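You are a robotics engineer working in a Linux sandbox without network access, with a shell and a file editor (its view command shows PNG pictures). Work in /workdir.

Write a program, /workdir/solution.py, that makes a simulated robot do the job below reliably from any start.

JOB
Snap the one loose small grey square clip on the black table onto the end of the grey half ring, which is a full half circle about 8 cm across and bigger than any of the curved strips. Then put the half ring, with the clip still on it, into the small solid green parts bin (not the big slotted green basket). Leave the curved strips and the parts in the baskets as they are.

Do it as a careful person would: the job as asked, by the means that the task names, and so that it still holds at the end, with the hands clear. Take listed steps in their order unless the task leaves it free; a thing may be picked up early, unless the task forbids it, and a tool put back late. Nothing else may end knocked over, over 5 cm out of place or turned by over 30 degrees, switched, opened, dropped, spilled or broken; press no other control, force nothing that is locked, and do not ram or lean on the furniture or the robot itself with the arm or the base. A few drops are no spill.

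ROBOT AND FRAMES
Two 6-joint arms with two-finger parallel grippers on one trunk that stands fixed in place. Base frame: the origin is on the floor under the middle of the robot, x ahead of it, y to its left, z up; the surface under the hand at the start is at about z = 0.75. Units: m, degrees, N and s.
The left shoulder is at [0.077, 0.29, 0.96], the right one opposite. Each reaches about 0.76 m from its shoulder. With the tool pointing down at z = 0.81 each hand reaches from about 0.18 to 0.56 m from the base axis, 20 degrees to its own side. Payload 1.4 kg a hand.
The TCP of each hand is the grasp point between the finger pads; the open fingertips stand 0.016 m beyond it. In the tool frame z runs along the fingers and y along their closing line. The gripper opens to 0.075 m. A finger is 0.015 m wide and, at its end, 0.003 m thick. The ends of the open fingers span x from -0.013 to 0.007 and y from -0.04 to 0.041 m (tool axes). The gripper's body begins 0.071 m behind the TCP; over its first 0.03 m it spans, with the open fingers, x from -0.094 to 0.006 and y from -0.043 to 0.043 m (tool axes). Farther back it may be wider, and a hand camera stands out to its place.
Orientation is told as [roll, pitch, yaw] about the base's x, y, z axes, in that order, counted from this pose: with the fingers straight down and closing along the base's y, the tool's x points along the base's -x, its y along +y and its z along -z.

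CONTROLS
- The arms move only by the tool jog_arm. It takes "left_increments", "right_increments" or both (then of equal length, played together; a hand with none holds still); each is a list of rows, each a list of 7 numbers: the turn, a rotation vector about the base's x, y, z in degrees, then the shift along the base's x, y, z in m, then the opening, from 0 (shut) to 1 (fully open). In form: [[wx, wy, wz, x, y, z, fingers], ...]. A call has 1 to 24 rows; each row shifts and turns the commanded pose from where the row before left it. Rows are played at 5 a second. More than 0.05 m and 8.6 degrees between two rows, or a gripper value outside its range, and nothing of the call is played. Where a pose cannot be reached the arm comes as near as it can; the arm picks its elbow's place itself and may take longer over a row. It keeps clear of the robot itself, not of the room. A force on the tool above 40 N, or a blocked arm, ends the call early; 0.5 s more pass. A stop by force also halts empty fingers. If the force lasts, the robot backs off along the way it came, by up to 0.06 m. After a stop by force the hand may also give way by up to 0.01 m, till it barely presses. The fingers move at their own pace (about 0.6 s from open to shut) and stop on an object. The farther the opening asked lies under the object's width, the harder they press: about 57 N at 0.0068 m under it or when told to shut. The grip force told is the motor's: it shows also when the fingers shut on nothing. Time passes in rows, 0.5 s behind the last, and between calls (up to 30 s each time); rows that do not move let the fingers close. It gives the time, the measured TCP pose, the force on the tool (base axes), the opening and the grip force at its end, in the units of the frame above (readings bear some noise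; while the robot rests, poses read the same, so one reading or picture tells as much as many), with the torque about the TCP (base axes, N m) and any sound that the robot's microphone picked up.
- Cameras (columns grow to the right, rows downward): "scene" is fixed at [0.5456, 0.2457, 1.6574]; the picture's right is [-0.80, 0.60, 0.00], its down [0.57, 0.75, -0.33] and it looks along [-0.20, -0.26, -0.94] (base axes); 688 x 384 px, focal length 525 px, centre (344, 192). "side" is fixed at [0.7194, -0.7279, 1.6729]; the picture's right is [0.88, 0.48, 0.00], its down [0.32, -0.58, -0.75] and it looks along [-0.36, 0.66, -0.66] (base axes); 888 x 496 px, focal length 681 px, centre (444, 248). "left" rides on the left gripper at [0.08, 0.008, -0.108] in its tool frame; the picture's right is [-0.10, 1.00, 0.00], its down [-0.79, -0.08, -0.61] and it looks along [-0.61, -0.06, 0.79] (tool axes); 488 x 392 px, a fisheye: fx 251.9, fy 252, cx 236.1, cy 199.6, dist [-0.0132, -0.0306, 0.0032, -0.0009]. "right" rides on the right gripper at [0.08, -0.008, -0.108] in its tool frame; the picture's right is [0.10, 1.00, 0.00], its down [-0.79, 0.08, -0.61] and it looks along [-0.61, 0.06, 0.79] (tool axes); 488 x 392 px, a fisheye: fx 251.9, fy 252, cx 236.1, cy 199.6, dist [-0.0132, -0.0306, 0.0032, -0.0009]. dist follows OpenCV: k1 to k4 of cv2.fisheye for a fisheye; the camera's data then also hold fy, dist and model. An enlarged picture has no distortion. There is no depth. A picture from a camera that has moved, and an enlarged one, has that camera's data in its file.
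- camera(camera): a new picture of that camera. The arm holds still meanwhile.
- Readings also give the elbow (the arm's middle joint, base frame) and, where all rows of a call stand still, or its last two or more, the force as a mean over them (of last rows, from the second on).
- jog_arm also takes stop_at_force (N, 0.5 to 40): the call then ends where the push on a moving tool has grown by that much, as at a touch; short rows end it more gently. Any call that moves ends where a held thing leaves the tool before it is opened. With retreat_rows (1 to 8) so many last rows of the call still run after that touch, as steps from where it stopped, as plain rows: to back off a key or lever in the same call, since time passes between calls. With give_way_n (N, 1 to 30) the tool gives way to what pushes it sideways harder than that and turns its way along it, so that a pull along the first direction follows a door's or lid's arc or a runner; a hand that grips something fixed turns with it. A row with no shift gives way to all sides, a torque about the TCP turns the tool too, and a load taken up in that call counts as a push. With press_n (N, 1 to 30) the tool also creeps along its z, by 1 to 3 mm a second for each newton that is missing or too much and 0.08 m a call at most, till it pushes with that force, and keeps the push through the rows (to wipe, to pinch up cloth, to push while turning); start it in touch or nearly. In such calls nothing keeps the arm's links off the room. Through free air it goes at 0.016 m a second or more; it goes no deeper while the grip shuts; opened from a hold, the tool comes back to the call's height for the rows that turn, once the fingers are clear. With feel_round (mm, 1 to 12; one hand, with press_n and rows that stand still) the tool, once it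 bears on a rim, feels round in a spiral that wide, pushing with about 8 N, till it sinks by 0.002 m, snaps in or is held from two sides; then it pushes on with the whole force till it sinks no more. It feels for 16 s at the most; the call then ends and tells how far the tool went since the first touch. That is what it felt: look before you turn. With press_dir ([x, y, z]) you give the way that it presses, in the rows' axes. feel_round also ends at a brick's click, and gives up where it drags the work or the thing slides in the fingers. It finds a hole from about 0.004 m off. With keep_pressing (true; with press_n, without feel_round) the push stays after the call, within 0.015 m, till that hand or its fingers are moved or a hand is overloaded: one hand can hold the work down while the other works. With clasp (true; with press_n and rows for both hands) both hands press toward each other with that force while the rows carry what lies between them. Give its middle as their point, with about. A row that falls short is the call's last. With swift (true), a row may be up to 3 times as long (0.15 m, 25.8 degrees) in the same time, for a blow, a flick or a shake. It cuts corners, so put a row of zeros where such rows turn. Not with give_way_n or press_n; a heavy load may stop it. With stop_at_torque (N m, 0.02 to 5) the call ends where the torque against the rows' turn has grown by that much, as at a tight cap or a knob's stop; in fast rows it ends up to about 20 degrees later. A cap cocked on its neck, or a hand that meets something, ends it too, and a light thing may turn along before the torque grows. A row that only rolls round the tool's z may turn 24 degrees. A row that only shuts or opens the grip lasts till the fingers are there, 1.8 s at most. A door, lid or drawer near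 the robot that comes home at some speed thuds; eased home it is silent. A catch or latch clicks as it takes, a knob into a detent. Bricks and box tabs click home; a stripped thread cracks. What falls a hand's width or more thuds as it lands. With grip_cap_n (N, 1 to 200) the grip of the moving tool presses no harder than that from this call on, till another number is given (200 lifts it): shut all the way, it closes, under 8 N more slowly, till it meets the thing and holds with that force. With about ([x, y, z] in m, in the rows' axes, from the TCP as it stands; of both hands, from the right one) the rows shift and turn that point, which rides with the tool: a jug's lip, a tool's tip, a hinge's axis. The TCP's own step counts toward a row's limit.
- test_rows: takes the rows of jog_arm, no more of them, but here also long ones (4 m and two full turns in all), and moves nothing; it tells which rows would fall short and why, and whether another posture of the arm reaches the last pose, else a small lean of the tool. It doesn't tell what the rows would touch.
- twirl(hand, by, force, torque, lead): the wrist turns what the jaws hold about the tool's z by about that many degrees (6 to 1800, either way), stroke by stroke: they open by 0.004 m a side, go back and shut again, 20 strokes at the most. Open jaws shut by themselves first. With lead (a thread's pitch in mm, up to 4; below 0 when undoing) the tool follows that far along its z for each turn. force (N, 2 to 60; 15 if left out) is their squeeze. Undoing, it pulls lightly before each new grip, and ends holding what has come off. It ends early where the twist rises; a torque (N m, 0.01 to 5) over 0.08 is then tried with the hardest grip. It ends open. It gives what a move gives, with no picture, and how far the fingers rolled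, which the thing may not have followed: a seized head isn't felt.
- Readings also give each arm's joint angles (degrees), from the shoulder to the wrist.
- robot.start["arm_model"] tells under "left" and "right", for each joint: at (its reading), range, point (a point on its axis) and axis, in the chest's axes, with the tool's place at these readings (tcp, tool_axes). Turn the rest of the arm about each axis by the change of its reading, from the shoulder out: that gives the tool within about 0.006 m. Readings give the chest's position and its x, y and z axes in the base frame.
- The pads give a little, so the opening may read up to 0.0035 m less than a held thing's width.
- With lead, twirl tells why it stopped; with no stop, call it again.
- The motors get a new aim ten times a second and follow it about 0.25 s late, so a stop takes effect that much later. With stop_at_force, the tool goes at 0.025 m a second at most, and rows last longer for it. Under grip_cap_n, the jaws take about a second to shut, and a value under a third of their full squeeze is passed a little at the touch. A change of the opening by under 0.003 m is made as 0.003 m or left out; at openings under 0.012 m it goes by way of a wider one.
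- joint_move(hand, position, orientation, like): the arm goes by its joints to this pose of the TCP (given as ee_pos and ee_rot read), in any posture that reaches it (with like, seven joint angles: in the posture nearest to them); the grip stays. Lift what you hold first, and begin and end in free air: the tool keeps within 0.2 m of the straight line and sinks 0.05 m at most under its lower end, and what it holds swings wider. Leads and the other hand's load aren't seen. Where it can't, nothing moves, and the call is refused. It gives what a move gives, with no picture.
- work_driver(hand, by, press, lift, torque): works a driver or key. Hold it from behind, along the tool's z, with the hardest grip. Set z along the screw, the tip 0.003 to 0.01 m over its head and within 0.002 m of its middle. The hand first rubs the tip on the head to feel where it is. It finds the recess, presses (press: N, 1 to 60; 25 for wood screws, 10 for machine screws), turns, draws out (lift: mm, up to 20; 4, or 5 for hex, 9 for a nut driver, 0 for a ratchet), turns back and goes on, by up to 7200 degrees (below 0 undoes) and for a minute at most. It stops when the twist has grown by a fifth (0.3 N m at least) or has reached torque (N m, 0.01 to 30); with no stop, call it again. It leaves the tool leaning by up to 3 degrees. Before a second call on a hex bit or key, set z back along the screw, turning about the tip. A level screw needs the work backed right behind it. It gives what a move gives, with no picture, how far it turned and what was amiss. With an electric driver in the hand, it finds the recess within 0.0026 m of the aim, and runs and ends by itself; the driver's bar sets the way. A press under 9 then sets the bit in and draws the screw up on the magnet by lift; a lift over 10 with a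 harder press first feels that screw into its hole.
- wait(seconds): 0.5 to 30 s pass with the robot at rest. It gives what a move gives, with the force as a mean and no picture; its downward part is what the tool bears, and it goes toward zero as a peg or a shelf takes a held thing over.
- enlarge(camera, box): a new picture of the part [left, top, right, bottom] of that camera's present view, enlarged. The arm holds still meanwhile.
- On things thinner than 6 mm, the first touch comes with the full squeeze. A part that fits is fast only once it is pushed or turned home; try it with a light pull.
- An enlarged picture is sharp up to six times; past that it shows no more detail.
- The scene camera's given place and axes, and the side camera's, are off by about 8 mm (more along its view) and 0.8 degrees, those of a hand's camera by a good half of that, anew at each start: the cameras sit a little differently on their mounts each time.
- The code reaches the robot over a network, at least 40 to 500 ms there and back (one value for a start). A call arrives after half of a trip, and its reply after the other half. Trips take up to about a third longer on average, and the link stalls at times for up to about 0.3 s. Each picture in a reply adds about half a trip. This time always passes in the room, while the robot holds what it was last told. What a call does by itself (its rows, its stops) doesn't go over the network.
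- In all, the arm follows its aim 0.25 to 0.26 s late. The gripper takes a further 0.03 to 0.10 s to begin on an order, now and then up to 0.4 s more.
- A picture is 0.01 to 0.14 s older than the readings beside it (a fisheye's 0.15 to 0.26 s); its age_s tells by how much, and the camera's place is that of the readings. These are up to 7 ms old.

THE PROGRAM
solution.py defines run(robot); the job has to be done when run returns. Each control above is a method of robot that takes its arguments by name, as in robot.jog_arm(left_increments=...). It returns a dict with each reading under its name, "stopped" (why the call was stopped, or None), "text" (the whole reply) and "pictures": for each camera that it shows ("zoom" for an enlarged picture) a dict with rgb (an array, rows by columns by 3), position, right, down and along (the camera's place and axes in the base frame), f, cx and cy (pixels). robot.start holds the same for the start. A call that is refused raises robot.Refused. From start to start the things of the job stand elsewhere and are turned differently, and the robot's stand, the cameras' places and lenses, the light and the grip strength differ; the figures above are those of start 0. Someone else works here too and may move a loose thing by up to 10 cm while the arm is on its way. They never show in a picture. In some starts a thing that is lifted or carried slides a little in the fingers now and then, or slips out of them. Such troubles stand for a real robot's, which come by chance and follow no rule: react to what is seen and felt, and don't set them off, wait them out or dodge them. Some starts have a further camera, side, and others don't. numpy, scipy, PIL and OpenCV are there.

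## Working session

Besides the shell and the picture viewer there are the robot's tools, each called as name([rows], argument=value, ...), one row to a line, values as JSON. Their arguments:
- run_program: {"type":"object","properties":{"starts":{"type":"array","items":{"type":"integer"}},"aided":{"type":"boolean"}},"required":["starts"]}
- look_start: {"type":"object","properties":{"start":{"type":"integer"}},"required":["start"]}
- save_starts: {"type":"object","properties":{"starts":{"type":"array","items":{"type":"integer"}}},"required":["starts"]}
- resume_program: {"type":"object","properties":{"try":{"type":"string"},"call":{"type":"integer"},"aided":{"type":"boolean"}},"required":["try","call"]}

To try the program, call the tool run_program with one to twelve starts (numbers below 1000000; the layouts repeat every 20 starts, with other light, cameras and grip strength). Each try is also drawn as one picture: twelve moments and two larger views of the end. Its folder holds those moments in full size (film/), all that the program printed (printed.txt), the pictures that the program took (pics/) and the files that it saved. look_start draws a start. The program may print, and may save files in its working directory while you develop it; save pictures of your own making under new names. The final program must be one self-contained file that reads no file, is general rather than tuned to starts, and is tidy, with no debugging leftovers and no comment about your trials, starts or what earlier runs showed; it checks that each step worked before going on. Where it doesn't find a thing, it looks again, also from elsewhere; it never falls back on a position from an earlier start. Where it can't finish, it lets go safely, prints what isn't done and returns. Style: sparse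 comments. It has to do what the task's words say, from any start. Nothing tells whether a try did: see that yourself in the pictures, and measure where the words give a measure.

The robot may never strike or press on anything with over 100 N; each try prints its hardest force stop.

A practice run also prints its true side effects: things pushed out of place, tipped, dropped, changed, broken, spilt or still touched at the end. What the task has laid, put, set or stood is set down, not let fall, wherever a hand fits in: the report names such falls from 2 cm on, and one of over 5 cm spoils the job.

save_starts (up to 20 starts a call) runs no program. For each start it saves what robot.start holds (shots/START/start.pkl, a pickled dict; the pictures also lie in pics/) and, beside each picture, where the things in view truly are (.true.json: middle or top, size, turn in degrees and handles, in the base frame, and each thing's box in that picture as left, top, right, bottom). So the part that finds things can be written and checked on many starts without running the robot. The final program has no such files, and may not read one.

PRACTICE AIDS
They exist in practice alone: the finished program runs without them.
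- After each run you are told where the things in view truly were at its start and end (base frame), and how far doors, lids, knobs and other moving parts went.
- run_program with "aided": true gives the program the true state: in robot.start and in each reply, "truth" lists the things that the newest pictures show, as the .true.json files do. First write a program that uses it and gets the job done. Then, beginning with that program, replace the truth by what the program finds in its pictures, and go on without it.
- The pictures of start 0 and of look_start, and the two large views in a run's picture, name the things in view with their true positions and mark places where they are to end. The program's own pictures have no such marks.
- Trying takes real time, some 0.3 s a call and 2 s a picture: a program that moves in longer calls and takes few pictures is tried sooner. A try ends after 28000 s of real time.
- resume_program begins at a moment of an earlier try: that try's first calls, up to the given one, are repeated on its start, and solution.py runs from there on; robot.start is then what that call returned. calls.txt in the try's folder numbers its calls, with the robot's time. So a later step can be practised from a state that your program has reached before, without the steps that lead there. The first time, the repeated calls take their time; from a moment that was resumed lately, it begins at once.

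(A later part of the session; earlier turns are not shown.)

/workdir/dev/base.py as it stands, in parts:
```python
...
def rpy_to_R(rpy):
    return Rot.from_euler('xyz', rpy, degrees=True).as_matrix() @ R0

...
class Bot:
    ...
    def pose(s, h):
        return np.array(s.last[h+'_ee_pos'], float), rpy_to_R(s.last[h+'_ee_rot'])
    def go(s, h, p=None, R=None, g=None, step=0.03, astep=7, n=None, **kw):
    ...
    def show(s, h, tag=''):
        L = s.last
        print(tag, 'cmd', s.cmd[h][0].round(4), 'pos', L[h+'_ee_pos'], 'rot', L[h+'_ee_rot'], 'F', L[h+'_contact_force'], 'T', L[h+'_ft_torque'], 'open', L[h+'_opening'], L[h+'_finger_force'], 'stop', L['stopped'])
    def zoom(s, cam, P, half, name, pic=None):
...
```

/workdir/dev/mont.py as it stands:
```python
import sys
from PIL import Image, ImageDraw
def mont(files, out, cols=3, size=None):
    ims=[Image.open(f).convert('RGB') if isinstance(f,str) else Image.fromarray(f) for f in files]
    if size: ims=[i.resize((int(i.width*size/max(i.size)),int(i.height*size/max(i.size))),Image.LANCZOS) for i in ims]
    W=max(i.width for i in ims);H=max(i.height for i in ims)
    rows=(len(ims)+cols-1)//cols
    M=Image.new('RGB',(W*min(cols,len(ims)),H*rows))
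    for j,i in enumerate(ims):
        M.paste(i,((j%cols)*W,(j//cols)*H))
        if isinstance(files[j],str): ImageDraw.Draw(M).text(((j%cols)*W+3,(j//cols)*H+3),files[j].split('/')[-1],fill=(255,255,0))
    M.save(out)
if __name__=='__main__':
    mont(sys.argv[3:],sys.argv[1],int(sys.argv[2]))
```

```bash
cd /workdir/runs/003_start0; grep -v '^ax' printed.txt | cut -c1-200 | head -70; grep '^ax' printed.txt | sed 's/ T \[.*//' | cut -c1-150;  python3 ../../dev/mont.py /tmp/a.png 4 left_own_{1,0.4,0.19,0}.png right_own_{1,0.4,0.19,0}.png; python3 ../../dev/mont.py /tmp/b.png 2 *_both.png
```

```text
 cmd [0.36 0.12 0.92] pos [0.3616, 0.1194, 0.9243] rot [-44.6, -0.5, 0.0] F [-0.5, -0.1, 2.2] T [0.04, 0.07, 0.02] open 0.075 0.0 stop None
 cmd [ 0.36 -0.12  0.92] pos [0.3597, -0.1199, 0.9218] rot [44.6, -0.4, -0.2] F [3.4, 0.6, 1.2] T [-0.1, 0.12, -0.07] open 0.075 0.2 stop None
clock: 4.3
left_ee_pos: [0.3616, 0.1194, 0.9243]
left_ee_rot: [-44.6, -0.5, 0.0]
left_contact_force: [-0.5, -0.1, 2.2]
left_ft_torque: [0.04, 0.07, 0.02]
left_opening: 0.075
left_finger_force: 0.0
left_joint angles: [10.5, 18.3, 0.0, 107.5, 43.5, 46.4, 14.6]
left_elbow: [0.161, 0.281, 1.2111]
right_ee_pos: [0.3597, -0.1199, 0.9218]
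right_ee_rot: [44.6, -0.4, -0.2]
right_contact_force: [3.4, 0.6, 1.2]
right_ft_torque: [-0.1, 0.12, -0.07]
right_opening: 0.075
right_finger_force: 0.2
right_joint angles: [10.5, 18.0, 0.0, 108.5, 42.7, 46.5, 14.8]
right_elbow: [0.16, -0.2821, 1.2107]
right joints allow a turn about the tool's z of: [100.0, -140.0]
chest position: [-0.0002, -0.0, 0.9598]
chest axes: [[1.0, 0.0, 0.0], [0.0, 1.0, 0.0], [0.0, 0.0, 1.0]]
 cmd [0.36 0.05 0.9 ] pos [0.3613, 0.0493, 0.9043] rot [-45.6, -0.3, -0.4] F [-0.6, 0.7, 1.5] T [0.0, 0.05, -0.07] open 0.075 0.0 stop None
 cmd [ 0.38 -0.05  0.9 ] pos [0.3764, -0.0512, 0.9026] rot [45.3, -0.1, 0.1] F [-4.3, -1.6, 1.0] T [0.04, 0.01, 0.03] open 0.075 0.0 stop None
 cmd [0.36 0.05 0.9 ] pos [0.362, 0.0496, 0.9025] rot [-45.3, -0.6, -0.1] F [-1.3, 0.2, 0.5] T [-0.02, 0.01, -0.04] open 0.0302 0.0 stop None
 cmd [ 0.38 -0.05  0.9 ] pos [0.3797, -0.0505, 0.9024] rot [45.4, -0.1, 0.1] F [-1.6, 0.4, 0.3] T [-0.04, 0.04, 0.01] open 0.0302 0.1 stop None
 cmd [0.36 0.05 0.9 ] pos [0.3618, 0.0494, 0.9024] rot [-45.3, -0.5, -0.1] F [-0.3, -0.1, 1.3] T [-0.02, 0.0, -0.05] open 0.0143 0.0 stop None
 cmd [ 0.38 -0.05  0.9 ] pos [0.379, -0.0502, 0.9024] rot [45.3, 0.0, 0.1] F [-1.7, -2.0, -0.6] T [0.04, -0.03, 0.01] open 0.0143 0.1 stop None
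 cmd [0.36 0.05 0.9 ] pos [0.3619, 0.0497, 0.9023] rot [-45.3, -0.5, -0.1] F [-1.4, 0.1, 0.3] T [-0.03, 0.01, 0.0] open 0.0 41.6 stop None
 cmd [ 0.38 -0.05  0.9 ] pos [0.3795, -0.05, 0.9024] rot [45.3, -0.2, 0.1] F [-1.3, -1.0, 0.0] T [-0.01, -0.01, 0.02] open 0.0 39.8 stop None
 cmd [0.35  0.005 0.9  ] pos [0.3482, 0.0054, 0.9026] rot [-45.3, 0.0, -0.5] F [-2.7, 0.5, 1.0] T [0.0, 0.08, -0.09] open 0.0 41.9 stop None
 cmd [ 0.385 -0.005  0.9  ] pos [0.3823, -0.0071, 0.9031] rot [45.2, 0.4, 0.3] F [-5.6, -3.6, -0.1] T [0.02, 0.09, 0.12] open 0.0 40.6 stop None
clock: 26.3
left_ee_pos: [0.3482, 0.0054, 0.9026]
left_ee_rot: [-45.3, 0.0, -0.5]
left_contact_force: [-2.7, 0.5, 1.0]
left_ft_torque: [0.0, 0.08, -0.09]
left_opening: 0.0
left_finger_force: 41.9
left_joint angles: [28.0, 22.8, 0.0, 108.7, 23.5, 50.9, 36.5]
left_elbow: [0.1681, 0.243, 1.2031]
right_ee_pos: [0.3823, -0.0071, 0.9031]
right_ee_rot: [45.2, 0.4, 0.3]
right_contact_force: [-5.6, -3.6, -0.1]
right_ft_torque: [0.02, 0.09, 0.12]
right_opening: 0.0
right_finger_force: 40.6
right_joint angles: [25.5, 29.1, 0.0, 98.8, 29.2, 49.9, 33.8]
right_elbow: [0.194, -0.236, 1.191]
right joints allow a turn about the tool's z of: [80.0, -160.0]
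chest position: [-0.0002, -0.0, 0.9598]
chest axes: [[1.0, 0.0, 0.0], [0.0, 1.0, 0.0], [0.0, 0.0, 1.0]]
ax0 cmd [ 0.3855 -0.005   0.9   ] pos [0.3828, -0.0069, 0.9035] rot [45.3, 0.3, 0.3] F [-4.2, -2.2, 0.2]
ax0 cmd [ 0.386 -0.005  0.9  ] pos [0.3829, -0.0068, 0.9023] rot [45.2, 0.4, 0.3] F [-3.8, -1.5, 0.9]
ax0 cmd [ 0.3865 -0.005   0.9   ] pos [0.3846, -0.0059, 0.9025] rot [45.3, 0.3, 0.3] F [-6.1, -2.9, -0.6]
ax0 cmd [ 0.387 -0.005  0.9  ] pos [0.3846, -0.0058, 0.9026] rot [45.3, 0.3, 0.3] F [-4.0, -2.3, -0.8]
ax0 cmd [ 0.3875 -0.005   0.9   ] pos [0.3851, -0.0057, 0.902] rot [45.3, 0.3, 0.3] F [-4.4, -2.3, 0.0]
ax0 cmd [ 0.388 -0.005  0.9  ] pos [0.3851, -0.0057, 0.902] rot [45.3, 0.3, 0.3] F [-4.6, -1.5, 0.5]
ax0 cmd [ 0.3885 -0.005   0.9   ] pos [0.3864, -0.0062, 0.9027] rot [45.3, 0.1, 0.2] F [-4.2, -1.1, -0.2]
ax0 cmd [ 0.389 -0.005  0.9  ] pos [0.3871, -0.0057, 0.9025] rot [45.3, 0.1, 0.2] F [-3.7, -2.3, -0.3]
ax0 cmd [ 0.3895 -0.005   0.9   ] pos [0.3871, -0.0057, 0.9025] rot [45.3, 0.1, 0.2] F [-3.7, -1.3, 0.2]
ax0 cmd [ 0.39  -0.005  0.9  ] pos [0.3879, -0.0055, 0.9022] rot [45.3, 0.1, 0.2] F [-3.6, -1.5, -0.6]
ax0 cmd [ 0.3895 -0.005   0.9   ] pos [0.3881, -0.0057, 0.9022] rot [45.3, 0.1, 0.2] F [-3.8, -1.4, 0.0]
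ax0 cmd [ 0.389 -0.005  0.9  ] pos [0.3878, -0.0054, 0.9022] rot [45.3, 0.1, 0.2] F [-2.7, -1.6, 0.7]
ax0 cmd [ 0.3885 -0.005   0.9   ] pos [0.3879, -0.0054, 0.9022] rot [45.3, 0.1, 0.2] F [-3.0, -0.9, 0.5]
ax0 cmd [ 0.388 -0.005  0.9  ] pos [0.3879, -0.0055, 0.9022] rot [45.3, 0.1, 0.2] F [-1.0, -0.1, 1.0]
ax0 cmd [ 0.3875 -0.005   0.9   ] pos [0.3875, -0.0051, 0.9022] rot [45.3, 0.1, 0.2] F [-1.1, -0.1, -0.3]
ax0 cmd [ 0.387 -0.005  0.9  ] pos [0.3875, -0.0051, 0.9022] rot [45.3, 0.1, 0.2] F [0.1, 0.1, 0.0]
ax0 cmd [ 0.3865 -0.005   0.9   ] pos [0.3873, -0.0048, 0.9021] rot [45.4, 0.1, 0.2] F [1.5, 0.1, 0.4]
ax0 cmd [ 0.386 -0.005  0.9  ] pos [0.3864, -0.0049, 0.9013] rot [45.3, 0.2, 0.3] F [3.2, 0.6, 0.9]
ax0 cmd [ 0.3855 -0.005   0.9   ] pos [0.3864, -0.005, 0.9013] rot [45.3, 0.2, 0.3] F [2.3, 1.4, 0.5]
ax0 cmd [ 0.385 -0.005  0.9  ] pos [0.3864, -0.005, 0.9013] rot [45.3, 0.2, 0.3] F [3.0, 1.2, 0.1]
ax0 cmd [ 0.3845 -0.005   0.9   ] pos [0.3851, -0.0055, 0.9] rot [45.2, 0.4, 0.3] F [3.5, 0.1, 0.4]
ax0 cmd [ 0.384 -0.005  0.9  ] pos [0.385, -0.0055, 0.8999] rot [45.2, 0.4, 0.3] F [3.4, 0.7, 0.5]
ax0 cmd [ 0.3835 -0.005   0.9   ] pos [0.3846, -0.0053, 0.8995] rot [45.2, 0.5, 0.3] F [7.0, 0.9, 0.5]
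ax0 cmd [ 0.383 -0.005  0.9  ] pos [0.3837, -0.0055, 0.8988] rot [45.2, 0.6, 0.3] F [6.9, 1.9, 0.4]
ax0 cmd [ 0.3825 -0.005   0.9   ] pos [0.3835, -0.0056, 0.8984] rot [45.2, 0.6, 0.3] F [4.0, 0.7, -0.5]
ax0 cmd [ 0.382 -0.005  0.9  ] pos [0.3834, -0.0056, 0.8984] rot [45.2, 0.6, 0.3] F [3.5, 0.4, -0.9]
ax0 cmd [ 0.3825 -0.005   0.9   ] pos [0.3834, -0.0056, 0.8984] rot [45.2, 0.6, 0.3] F [4.3, 0.5, 0.2]
ax0 cmd [ 0.383 -0.005  0.9  ] pos [0.3835, -0.0056, 0.8983] rot [45.2, 0.6, 0.3] F [2.3, -0.5, -1.0]
ax0 cmd [ 0.3835 -0.005   0.9   ] pos [0.3834, -0.0056, 0.8984] rot [45.2, 0.6, 0.3] F [1.9, 0.6, -0.9]
ax0 cmd [ 0.384 -0.005  0.9  ] pos [0.3834, -0.0056, 0.8984] rot [45.2, 0.6, 0.3] F [2.5, 1.0, 0.1]
ax0 cmd [ 0.3845 -0.005   0.9   ] pos [0.3836, -0.0057, 0.8984] rot [45.1, 0.6, 0.3] F [1.3, -0.5, -0.7]
ax0 cmd [ 0.385 -0.005  0.9  ] pos [0.3836, -0.0057, 0.8984] rot [45.1, 0.6, 0.3] F [1.0, -0.2, -0.9]
ax1 cmd [ 0.385  -0.0045  0.9   ] pos [0.3836, -0.0057, 0.8984] rot [45.1, 0.6, 0.3] F [1.9, 0.0, -0.3]
ax1 cmd [ 0.385 -0.004  0.9  ] pos [0.3833, -0.0052, 0.8984] rot [45.1, 0.7, 0.3] F [0.4, -0.2, -0.7]
ax1 cmd [ 0.385  -0.0035  0.9   ] pos [0.3833, -0.0052, 0.8985] rot [45.1, 0.6, 0.3] F [1.1, -0.1, -1.0]
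ax1 cmd [ 0.385 -0.003  0.9  ] pos [0.383, -0.0044, 0.8985] rot [45.1, 0.7, 0.3] F [-1.8, -1.1, 0.7]
ax1 cmd [ 0.385  -0.0025  0.9   ] pos [0.383, -0.0044, 0.8986] rot [45.1, 0.7, 0.3] F [-1.1, -1.5, -0.2]
ax1 cmd [ 0.385 -0.002  0.9  ] pos [0.383, -0.0043, 0.8986] rot [45.1, 0.7, 0.3] F [-1.7, -1.7, -1.2]
ax1 cmd [ 0.385  -0.0015  0.9   ] pos [0.383, -0.0043, 0.8986] rot [45.1, 0.7, 0.3] F [-1.2, -0.6, -1.0]
ax1 cmd [ 0.385 -0.001  0.9  ] pos [0.3824, -0.0032, 0.8985] rot [45.1, 0.7, 0.3] F [-1.4, -1.9, -0.2]
ax1 cmd [ 3.85e-01 -5.00e-04  9.00e-01] pos [0.3824, -0.0031, 0.8986] rot [45.1, 0.7, 0.3] F [-2.7, -1.8, -0.1]
ax1 cmd [0.385 0.    0.9  ] pos [0.3822, -0.0027, 0.899] rot [45.1, 0.7, 0.3] F [-4.4, -3.0, -0.9]
ax1 cmd [ 3.85e-01 -5.00e-04  9.00e-01] pos [0.3823, -0.0027, 0.899] rot [45.1, 0.7, 0.3] F [-2.5, -0.8, 0.0]
ax1 cmd [ 0.385 -0.001  0.9  ] pos [0.3825, -0.0029, 0.899] rot [45.1, 0.7, 0.3] F [-2.5, -1.5, -0.7]
ax1 cmd [ 0.385  -0.0015  0.9   ] pos [0.3826, -0.0029, 0.8991] rot [45.1, 0.7, 0.3] F [-2.5, -0.9, -0.5]
ax1 cmd [ 0.385 -0.002  0.9  ] pos [0.3829, -0.0032, 0.8989] rot [45.1, 0.7, 0.2] F [-1.3, -0.4, -1.0]
ax1 cmd [ 0.385  -0.0025  0.9   ] pos [0.3829, -0.0032, 0.8989] rot [45.1, 0.7, 0.2] F [-1.1, -0.6, 0.2]
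ax1 cmd [ 0.385 -0.003  0.9  ] pos [0.383, -0.0031, 0.8989] rot [45.1, 0.7, 0.2] F [-1.0, -0.1, -0.1]
ax1 cmd [ 0.385  -0.0035  0.9   ] pos [0.3833, -0.0035, 0.899] rot [45.1, 0.7, 0.2] F [0.7, 0.1, -0.1]
ax1 cmd [ 0.385 -0.004  0.9  ] pos [0.3833, -0.0035, 0.8989] rot [45.1, 0.7, 0.2] F [-0.1, 0.0, -0.3]
ax1 cmd [ 0.385  -0.0045  0.9   ] pos [0.3837, -0.0041, 0.8991] rot [45.1, 0.6, 0.1] F [0.9, 0.4, -0.1]
ax1 cmd [ 0.385 -0.005  0.9  ] pos [0.3837, -0.0041, 0.899] rot [45.1, 0.6, 0.1] F [0.7, 0.7, -0.4]
ax1 cmd [ 0.385  -0.0055  0.9   ] pos [0.3837, -0.0041, 0.899] rot [45.1, 0.6, 0.1] F [1.0, 0.3, 0.1]
ax1 cmd [ 0.385 -0.006  0.9  ] pos [0.3839, -0.0043, 0.899] rot [45.1, 0.6, 0.1] F [0.6, 0.2, -0.1]
ax1 cmd [ 0.385  -0.0065  0.9   ] pos [0.384, -0.0044, 0.899] rot [45.1, 0.5, 0.1] F [2.0, 1.2, -0.4]
ax1 cmd [ 0.385 -0.007  0.9  ] pos [0.384, -0.0045, 0.8989] rot [45.1, 0.5, 0.1] F [1.3, 0.0, -1.0]
ax1 cmd [ 0.385  -0.0075  0.9   ] pos [0.3851, -0.0057, 0.8988] rot [45.1, 0.4, 0.1] F [1.3, 1.3, 0.1]
ax1 cmd [ 0.385 -0.008  0.9  ] pos [0.3851, -0.0057, 0.8988] rot [45.1, 0.4, 0.1] F [1.9, 1.7, 0.4]
ax1 cmd [ 0.385  -0.0075  0.9   ] pos [0.3851, -0.0056, 0.8988] rot [45.1, 0.4, 0.1] F [2.2, -0.1, -0.7]
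ax1 cmd [ 0.385 -0.007  0.9  ] pos [0.3851, -0.0057, 0.8988] rot [45.1, 0.4, 0.1] F [1.0, 0.9, -0.5]
ax1 cmd [ 0.385  -0.0065  0.9   ] pos [0.3844, -0.0052, 0.8987] rot [45.1, 0.4, 0.2] F [1.2, 0.3, -0.5]
ax1 cmd [ 0.385 -0.006  0.9  ] pos [0.3844, -0.0052, 0.8987] rot [45.1, 0.4, 0.2] F [0.1, 0.0, -1.0]
ax1 cmd [ 0.385  -0.0055  0.9   ] pos [0.3845, -0.0053, 0.8987] rot [45.1, 0.4, 0.2] F [0.7, 0.4, -1.3]
ax1 cmd [ 0.385 -0.005  0.9  ] pos [0.3844, -0.005, 0.8987] rot [45.1, 0.4, 0.2] F [-1.8, -0.1, -0.5]
ax2 cmd [ 0.385  -0.005   0.9005] pos [0.3844, -0.005, 0.8988] rot [45.1, 0.4, 0.2] F [-0.5, -0.2, -1.1]
ax2 cmd [ 0.385 -0.005  0.901] pos [0.3844, -0.005, 0.8988] rot [45.1, 0.4, 0.2] F [-0.5, 0.1, -0.9]
ax2 cmd [ 0.385  -0.005   0.9015] pos [0.3845, -0.0052, 0.8989] rot [45.1, 0.3, 0.2] F [1.5, 0.5, -0.9]
ax2 cmd [ 0.385 -0.005  0.902] pos [0.3843, -0.0054, 0.8988] rot [45.0, 0.4, 0.2] F [-1.0, -0.2, -1.6]
ax2 cmd [ 0.385  -0.005   0.9025] pos [0.3839, -0.0052, 0.899] rot [45.0, 0.6, 0.2] F [-1.4, -0.1, -0.3]
ax2 cmd [ 0.385 -0.005  0.903] pos [0.3838, -0.0051, 0.8991] rot [45.0, 0.6, 0.2] F [0.4, 0.0, -1.2]
ax2 cmd [ 0.385  -0.005   0.9035] pos [0.3834, -0.0052, 0.8991] rot [44.9, 0.7, 0.2] F [-0.9, -0.2, -1.1]
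ax2 cmd [ 0.385 -0.005  0.904] pos [0.3834, -0.0052, 0.8991] rot [44.9, 0.7, 0.2] F [-1.5, -0.4, -1.3]
ax2 cmd [ 0.385  -0.005   0.9045] pos [0.3835, -0.0052, 0.8992] rot [44.9, 0.7, 0.2] F [0.2, 0.3, -2.1]
ax2 cmd [ 0.385 -0.005  0.905] pos [0.3831, -0.0056, 0.8992] rot [44.9, 0.8, 0.2] F [0.8, 0.7, -1.9]
ax2 cmd [ 0.385  -0.005   0.9045] pos [0.3834, -0.006, 0.8992] rot [44.9, 0.8, 0.2] F [0.3, 1.2, -1.4]
ax2 cmd [ 0.385 -0.005  0.904] pos [0.3835, -0.0059, 0.8993] rot [44.9, 0.8, 0.2] F [0.6, 0.4, -2.0]
ax2 cmd [ 0.385  -0.005   0.9035] pos [0.3836, -0.0059, 0.8993] rot [44.9, 0.8, 0.2] F [-1.1, -1.1, -1.2]
ax2 cmd [ 0.385 -0.005  0.903] pos [0.3832, -0.0055, 0.8994] rot [44.9, 0.8, 0.2] F [-0.8, 0.3, -0.5]
ax2 cmd [ 0.385  -0.005   0.9025] pos [0.3834, -0.0057, 0.8994] rot [44.9, 0.8, 0.2] F [-0.3, -0.5, -0.6]
ax2 cmd [ 0.385 -0.005  0.902] pos [0.3835, -0.0057, 0.8994] rot [44.9, 0.8, 0.2] F [0.0, -0.8, -1.4]
ax2 cmd [ 0.385  -0.005   0.9015] pos [0.3835, -0.0056, 0.8995] rot [44.9, 0.8, 0.2] F [-0.9, 0.0, -0.6]
ax2 cmd [ 0.385 -0.005  0.901] pos [0.3838, -0.006, 0.8998] rot [44.9, 0.7, 0.2] F [3.4, 1.3, -0.7]
ax2 cmd [ 0.385  -0.005   0.9005] pos [0.3836, -0.0057, 0.8997] rot [44.9, 0.7, 0.2] F [1.2, 0.7, 0.3]
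ax2 cmd [ 0.385 -0.005  0.9  ] pos [0.384, -0.0053, 0.8998] rot [45.0, 0.6, 0.2] F [-0.4, 0.4, 0.8]
ax2 cmd [ 0.385  -0.005   0.8995] pos [0.3839, -0.0052, 0.8998] rot [45.0, 0.5, 0.2] F [1.0, -0.1, 0.4]
ax2 cmd [ 0.385 -0.005  0.899] pos [0.3838, -0.0052, 0.8998] rot [45.0, 0.5, 0.2] F [0.7, -0.7, 0.4]
ax2 cmd [ 0.385  -0.005   0.8985] pos [0.3843, -0.0055, 0.8998] rot [45.0, 0.5, 0.1] F [-0.2, 0.2, 0.1]
ax2 cmd [ 0.385 -0.005  0.898] pos [0.3843, -0.0052, 0.8999] rot [45.0, 0.5, 0.2] F [0.5, -0.1, 1.3]
ax2 cmd [ 0.385  -0.005   0.8975] pos [0.3848, -0.0047, 0.8997] rot [45.1, 0.3, 0.2] F [1.2, 0.3, -0.3]
ax2 cmd [ 0.385 -0.005  0.897] pos [0.3854, -0.0048, 0.8998] rot [45.2, 0.1, 0.2] F [0.7, 0.5, 0.9]
ax2 cmd [ 0.385  -0.005   0.8975] pos [0.3857, -0.0051, 0.8998] rot [45.2, 0.1, 0.1] F [-3.2, 0.4, -0.1]
ax2 cmd [ 0.385 -0.005  0.898] pos [0.3853, -0.0047, 0.8998] rot [45.2, 0.1, 0.2] F [-0.3, 0.3, 1.3]
ax2 cmd [ 0.385  -0.005   0.8985] pos [0.3855, -0.0048, 0.8998] rot [45.2, 0.1, 0.2] F [-0.7, -0.4, -0.7]
ax2 cmd [ 0.385 -0.005  0.899] pos [0.3853, -0.0047, 0.8997] rot [45.2, 0.1, 0.2] F [-2.9, -0.9, -0.5]
ax2 cmd [ 0.385  -0.005   0.8995] pos [0.3854, -0.0047, 0.8998] rot [45.2, 0.1, 0.2] F [-1.4, 1.1, 0.0]
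ax2 cmd [ 0.385 -0.005  0.9  ] pos [0.3851, -0.0044, 0.8999] rot [45.2, 0.1, 0.2] F [0.1, 0.1, 0.7]
```

View /tmp/a.png

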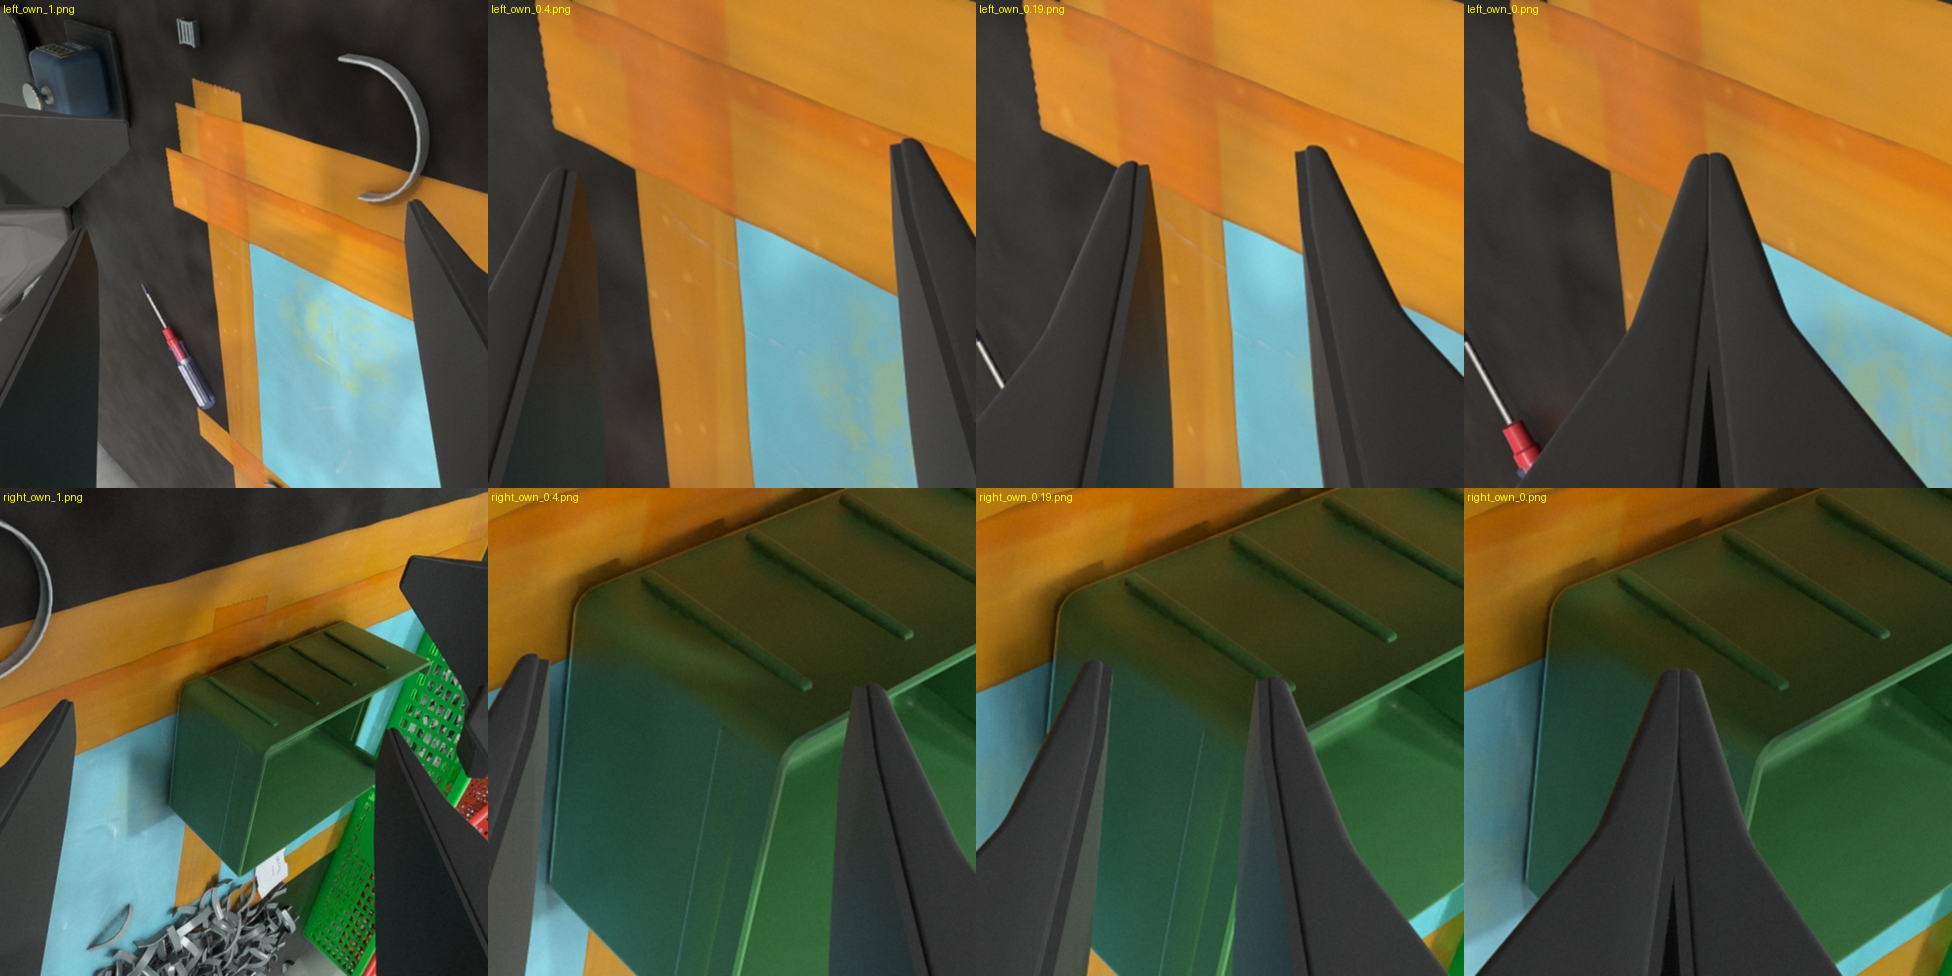

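View /tmp/b.png

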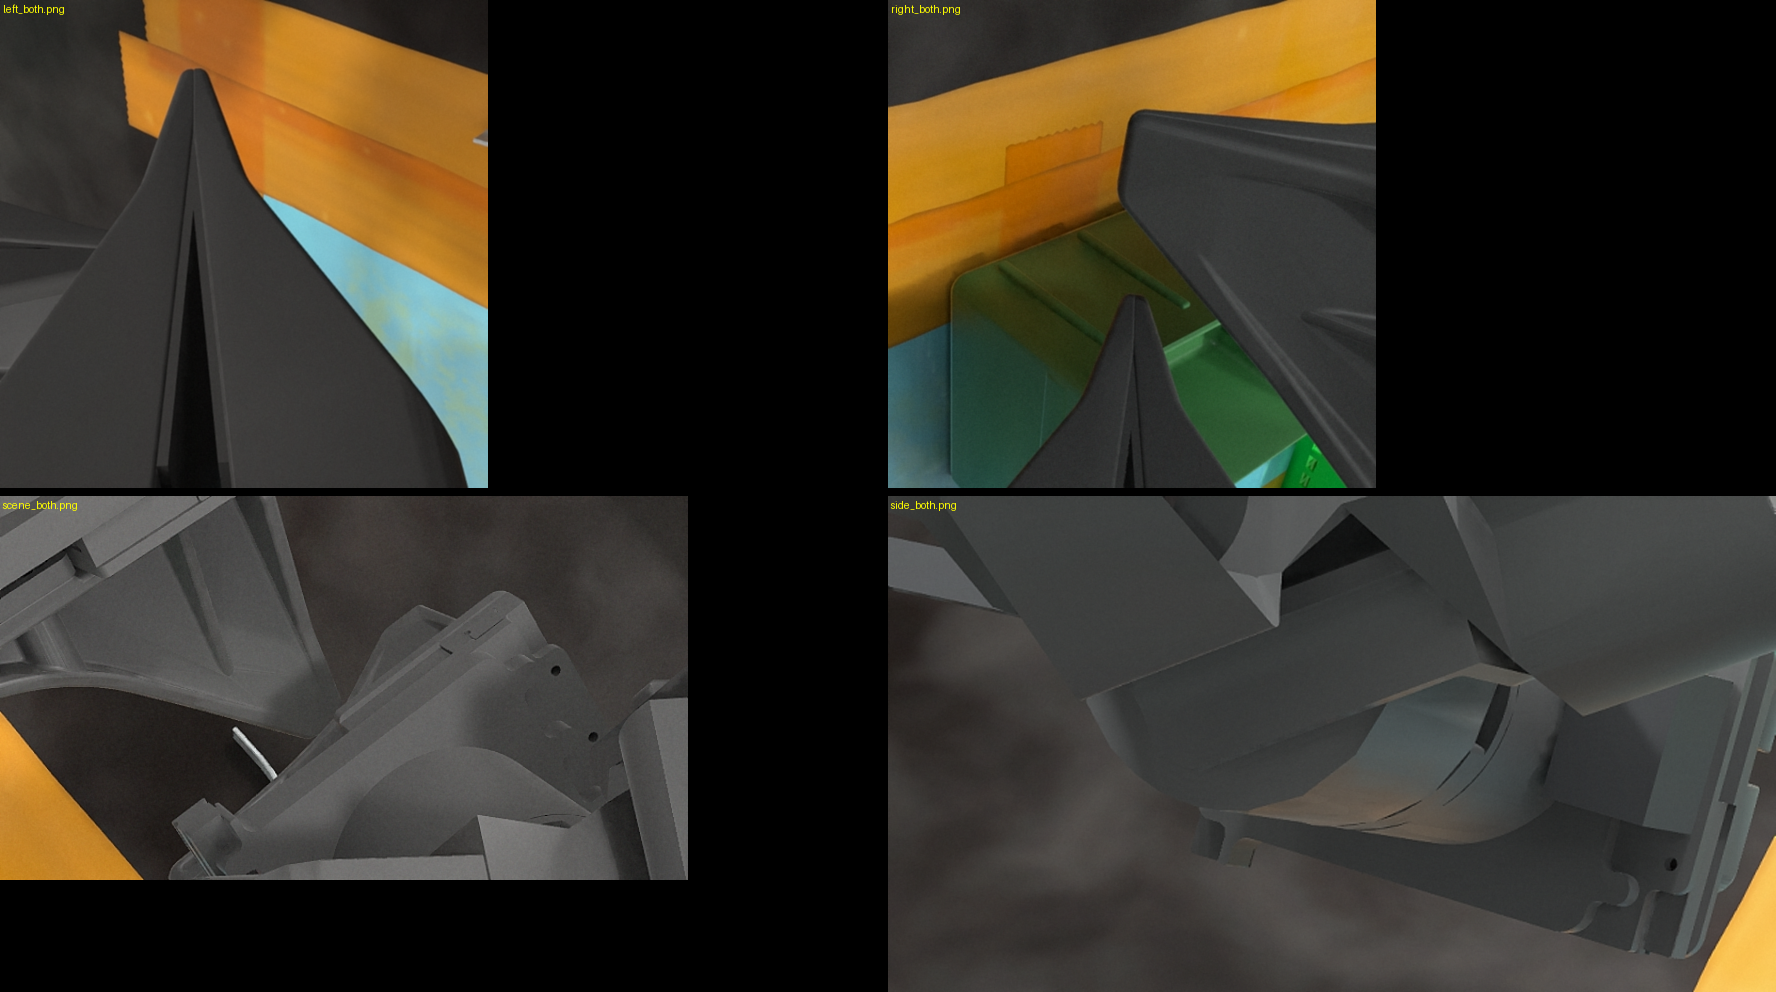

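```bash
cd /workdir; cat > dev/t1.py <<'EOF'
import sys; sys.path.insert(0,'dev')
from base import *
np.set_printoptions(precision=4, suppress=True)
def load(f): 
    o=pickle.load(open(f,'rb')); return o,o['pictures']['zoom']
def axes(z): return np.stack([z['right'],z['down'],z['along']],1)
o,z=load('runs/002_start0/r_clip0.pkl')
K=np.array([[z['f'],0,z['cx']],[0,z['f'],z['cy']],[0,0,1]])
uv=np.array([[118,178],[637,233],[590,660],[95,607]])/4+[75,130]
P=np.array([[-7,-7,2],[-7,7,2],[7,7,2],[7,-7,2]])*1e-3
ok,rv,tv=cv2.solvePnP(P,uv,K,None,flags=cv2.SOLVEPNP_SQPNP)
A=axes(z); Rw=A@cv2.Rodrigues(rv)[0]; pw=z['position']+A@tv[:,0]
print(pw,Rot.from_matrix(Rw).as_euler('xyz',degrees=True), cv2.projectPoints(P,rv,tv,K,None)[0][:,0]-uv)
for h,pts in (('left',{0.4:((577-488,172),(891-488,145)),0.19:((1149-976,165),(1296-976,153))}),('right',{0.4:((549-488,660-488),(854-488,687-488)),0.19:((1111-976,666-488),(1255-976,680-488))})):
  for g,(a,b) in pts.items():
    o,z=load(f'runs/003_start0/{h}_own_{g}.pkl')
    R=rpy_to_R(o[h+'_ee_rot']); p=np.array(o[h+'_ee_pos'])
    A=R.T@axes(z); c=R.T@(z['position']-p)
    ra,rb=[A@np.array([(q[0]-z['cx'])/z['f'],(q[1]-z['cy'])/z['f'],1]) for q in (a,b)]
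    w=o[h+'_opening']
    s=np.linalg.lstsq(np.stack([-ra,rb],1),[0,w,0],rcond=None)[0]
    print(h,g,c,c+s[0]*ra,c+s[1]*rb)
print(A)
EOF
python3 dev/t1.py; python3 -c "
from PIL import Image
from dev.mont import mont
import numpy as np
d='runs/003_start0/'
a=[np.array(Image.open(d+f).crop(b).resize((720,720),Image.BICUBIC).point(lambda v:min(255,v*1.8))) for f,b in [('left_own_0.19.png',(130,100,370,340)),('left_own_0.png',(130,100,370,340)),('right_both.png',(200,80,440,320))]]
mont(a,'/tmp/a.png',3)
"
```

```text
[ 0.372  -0.1795  0.7558] [-0.4091  6.7777 -1.1828] [[-0.432  -0.2988]
 [ 0.4102  0.2422]
 [-0.4504 -0.2151]
 [ 0.4712  0.2682]]Traceback (most recent call last):
  File "/workdir/dev/t1.py", line 17, in <module>
    R=rpy_to_R(o[h+'_ee_rot']); p=np.array(o[h+'_ee_pos'])
               ~^^^^^^^^^^^^^
KeyError: 'left_ee_rot'
```

View /tmp/a.png

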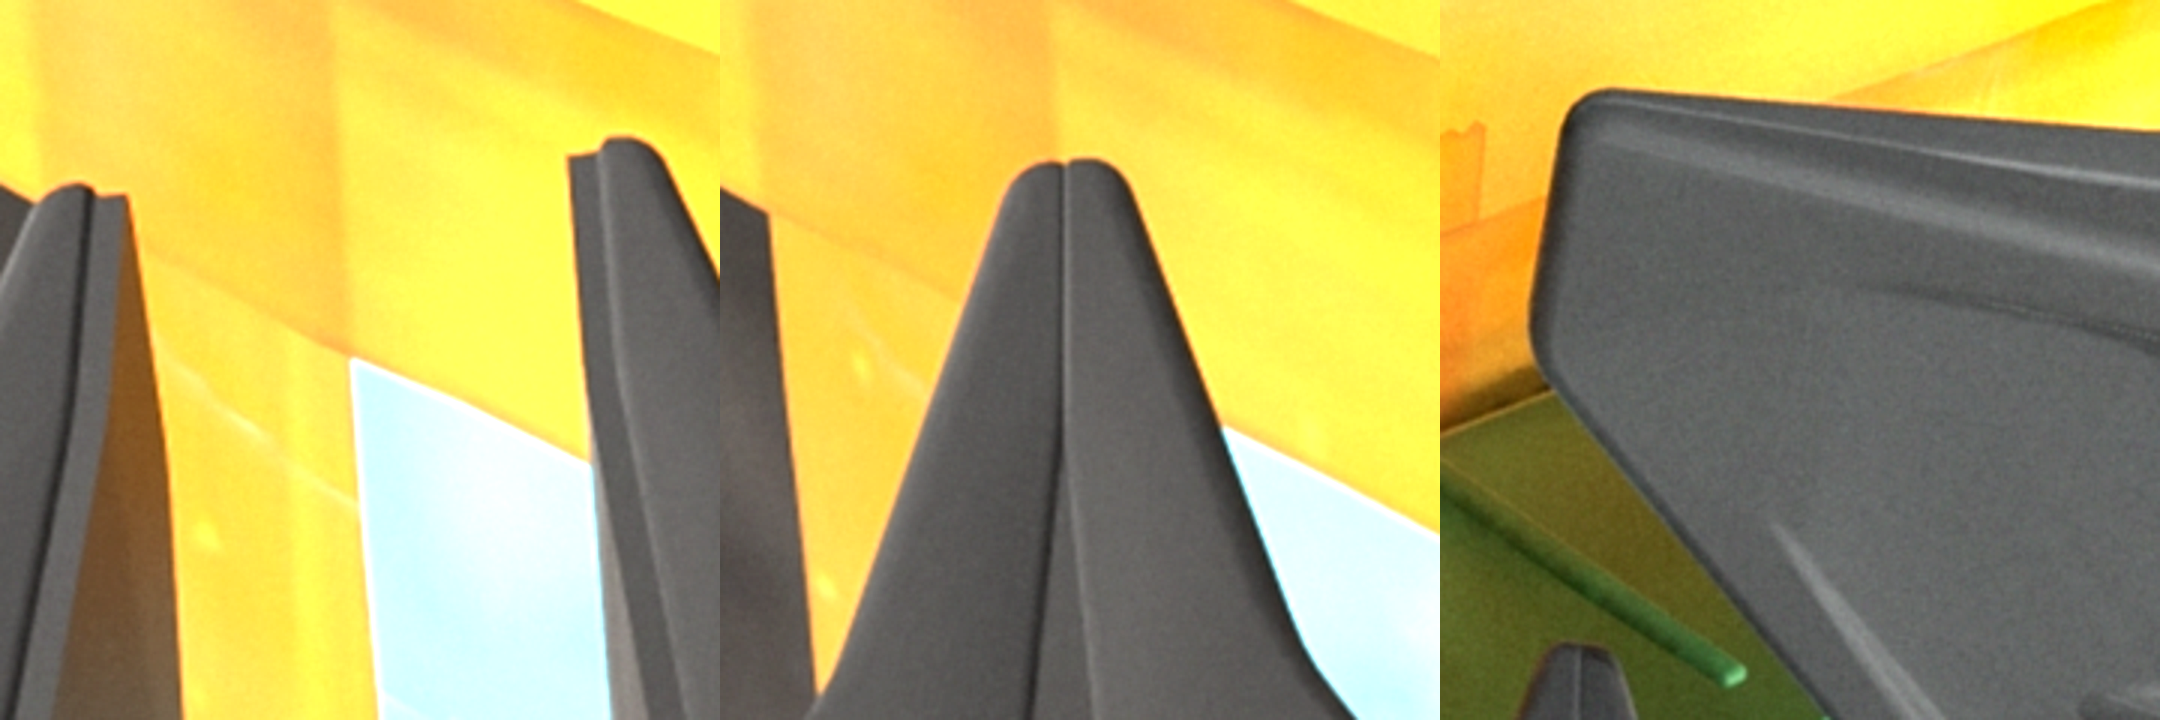

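```bash
cd /workdir; cat > dev/t1.py <<'EOF'
import sys; sys.path.insert(0,'dev')
from base import *
np.set_printoptions(precision=4, suppress=True)
def load(f): 
    o=pickle.load(open(f,'rb')); return o,o['pictures']['zoom']
def axes(z): return np.stack([z['right'],z['down'],z['along']],1)
M={}
for s in range(20):
  S=pickle.load(open(f'shots/{s}/start.pkl','rb'))
  for h in('left','right'):
    R=rpy_to_R(S[h+'_ee_rot']); p=np.array(S[h+'_ee_pos']); z=S['pictures'][h]
    if s==0: M[h]=(R.T@axes(z), R.T@(z['position']-p))
    if s<6: print(s,h,R.T@(z['position']-p),(R.T@axes(z)).T.ravel(),z['f'],z['cx'],z['cy'],z['rgb'].shape,z.get('dist'))
for h,pts in (('left',{0.4:((577-488,172),(891-488,145),0.0302),0.19:((130+127/3,100+196/3),(130+568/3,100+157/3),0.0143)}),('right',{0.4:((549-488,660-488),(854-488,687-488),0.0302),0.19:((1111-976,666-488),(1255-976,680-488),0.0143)})):
  for g,(a,b,w) in pts.items():
    o,z=load(f'runs/003_start0/{h}_own_{g}.pkl')
    A,c=M[h]
    ra,rb=[A@np.array([(q[0]-z['cx'])/z['f'],(q[1]-z['cy'])/z['f'],1]) for q in (a,b)]
    s=np.linalg.lstsq(np.stack([-ra,rb],1),[0,w,0],rcond=None)[0]
    print(h,g,c,c+s[0]*ra,c+s[1]*rb, s)
print(o.keys(), o['text'])
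EOF
python3 dev/t1.py
```

```text
0 left [ 0.08    0.0068 -0.1081] [-0.0981  0.9952 -0.0003 -0.7872 -0.0779 -0.6118 -0.6088 -0.0598  0.791 ] 251.9 236.1 199.6 (392, 488, 3) [-0.0132 -0.0306  0.0032 -0.0009]
0 right [ 0.0796 -0.008  -0.1079] [ 0.098   0.9952  0.0012 -0.7877  0.0783 -0.6111 -0.6083  0.059   0.7916] 251.9 236.1 199.6 (392, 488, 3) [-0.0132 -0.0306  0.0032 -0.0009]
1 left [ 0.0814  0.0076 -0.1079] [-0.0972  0.9953  0.0005 -0.7872 -0.0766 -0.6121 -0.6091 -0.0599  0.7908] 251.9 236.1 199.6 (392, 488, 3) [-0.0132 -0.0306  0.0032 -0.0009]
1 right [ 0.0801 -0.0075 -0.1083] [ 0.0964  0.9954 -0.0004 -0.7877  0.0761 -0.6114 -0.6085  0.0592  0.7914] 251.9 236.1 199.6 (392, 488, 3) [-0.0132 -0.0306  0.0032 -0.0009]
2 left [ 0.0801  0.0067 -0.108 ] [-0.0979  0.9952  0.0013 -0.7868 -0.0766 -0.6123 -0.6093 -0.061   0.7906] 251.9 236.1 199.6 (392, 488, 3) [-0.0132 -0.0306  0.0032 -0.0009]
2 right [ 0.0798 -0.0079 -0.1077] [ 0.0981  0.9951  0.0006 -0.7869  0.078  -0.6121 -0.6092  0.0597  0.7908] 251.9 236.1 199.6 (392, 488, 3) [-0.0132 -0.0306  0.0032 -0.0009]
3 left [ 0.0799  0.009  -0.1081] [-0.0969  0.9952  0.0008 -0.7874 -0.0762 -0.6117 -0.6087 -0.0599  0.7912] 251.9 236.1 199.6 (392, 488, 3) [-0.0132 -0.0306  0.0032 -0.0009]
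3 right [ 0.08   -0.008  -0.1077] [ 0.0969  0.9953  0.     -0.7878  0.0768 -0.6112 -0.6083  0.0592  0.7915] 251.9 236.1 199.6 (392, 488, 3) [-0.0132 -0.0306  0.0032 -0.0009]
4 left [ 0.0805  0.0069 -0.1081] [-0.0966  0.9953 -0.0007 -0.7879 -0.077  -0.611  -0.6082 -0.0585  0.7917] 251.9 236.1 199.6 (392, 488, 3) [-0.0132 -0.0306  0.0032 -0.0009]
4 right [ 0.08   -0.008  -0.1076] [ 0.0984  0.9951 -0.001  -0.7874  0.0773 -0.6115 -0.6085  0.0609  0.7912] 251.9 236.1 199.6 (392, 488, 3) [-0.0132 -0.0306  0.0032 -0.0009]
5 left [ 0.081   0.0083 -0.1079] [-0.0994  0.9951  0.001  -0.7864 -0.0779 -0.6128 -0.6095 -0.0616  0.7902] 251.9 236.1 199.6 (392, 488, 3) [-0.0132 -0.0306  0.0032 -0.0009]
5 right [ 0.0798 -0.0079 -0.1079] [ 0.0964  0.9954 -0.0001 -0.7866  0.0761 -0.6128 -0.6099  0.0592  0.7902] 251.9 236.1 199.6 (392, 488, 3) [-0.0132 -0.0306  0.0032 -0.0009]
left 0.4 [ 0.08    0.0068 -0.1081] [ 0.0089 -0.0147  0.0132] [0.0089 0.0155 0.0132] [0.1405 0.1387]
left 0.19 [ 0.08    0.0068 -0.1081] [ 0.0081 -0.0067  0.0145] [0.0081 0.0076 0.0145] [0.1416 0.1407]
right 0.4 [ 0.0796 -0.008  -0.1079] [ 0.0048 -0.0188  0.0157] [0.0047 0.0114 0.0156] [0.1427 0.1445]
right 0.19 [ 0.0796 -0.008  -0.1079] [ 0.0045 -0.011   0.0162] [0.0044 0.0033 0.0161] [0.1437 0.1446]
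dict_keys(['stopped', 'text', '5.79 times; it has an f, cx and cy of its own', 'truth', 'pictures']) 5.79 times; it has an f, cx and cy of its own
```

```bash
cd /workdir; cat >> dev/base.py <<'EOF'
    def settle(s, h, p, R, n=3):
        for i in range(n):
            pm, Rm = s.pose(h)
            s.go(h, s.cmd[h][0]+(np.array(p)-pm), (R @ Rm.T) @ s.cmd[h][1])

def ray(pic, u, v):
    return pic['along']+pic['right']*(u-pic['cx'])/pic['f']+pic['down']*(v-pic['cy'])/pic['f']

def blob(z):
    g = z['rgb'].astype(float)
    m = ((g[..., 2] > 110) & (g[..., 2] > g[..., 0]*0.95)).astype(np.uint8)
    m = cv2.morphologyEx(m, cv2.MORPH_CLOSE, np.ones((15, 15)))
    c = max(cv2.findContours(m, cv2.RETR_EXTERNAL, cv2.CHAIN_APPROX_NONE)[0], key=cv2.contourArea)
    return cv2.minAreaRect(c)
EOF
cat dev/base.py > solution.py; cat >> solution.py <<'EOF'

def run(robot):
    b = Bot(robot)
    clip = np.array([0.372, -0.1795, 0.7555])
    b.go('left', [0.3, 0.2, 1.0])
    R = rpy_to_R([0, 0, 0])
    off = np.array([0.0015, -0.0037, 0.0145])
    b.go('right', clip-R@off+[0, 0, 0.05], R, g=0.4)
    for i, hgt in enumerate((0.02, 0.01)):
        tgt = clip-R@off+[0, 0, hgt]
        b.go('right', tgt); b.settle('right', tgt, R, 2); b.show('right')
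        z = b.zoom('right', clip, 40, f'pre{i}')
        (u, v), wh, a = blob(z)
        r = ray(z, u, v); clip = z['position']+r*(0.7555-z['position'][2])/r[2]
        print(clip, wh, a)
    tgt = clip-R@off+[0, 0, 0.008]
    b.settle('right', tgt, R, 2)
    for i in range(12):
        b.go('right', b.cmd['right'][0]+[0, 0, -0.002], n=3); b.show('right', 'down')
    z = b.zoom('right', clip, 40, f'down')
    b.go('right', g=0, n=5); b.show('right')
    z = b.zoom('right', clip, 40, f'grip')
    b.go('right', b.cmd['right'][0]+[0, 0, 0.1]); b.show('right')
    p, R = b.pose('right')
    z = b.zoom('right', p+R@off, 40, f'up')
EOF
```

```text
(no output)
```

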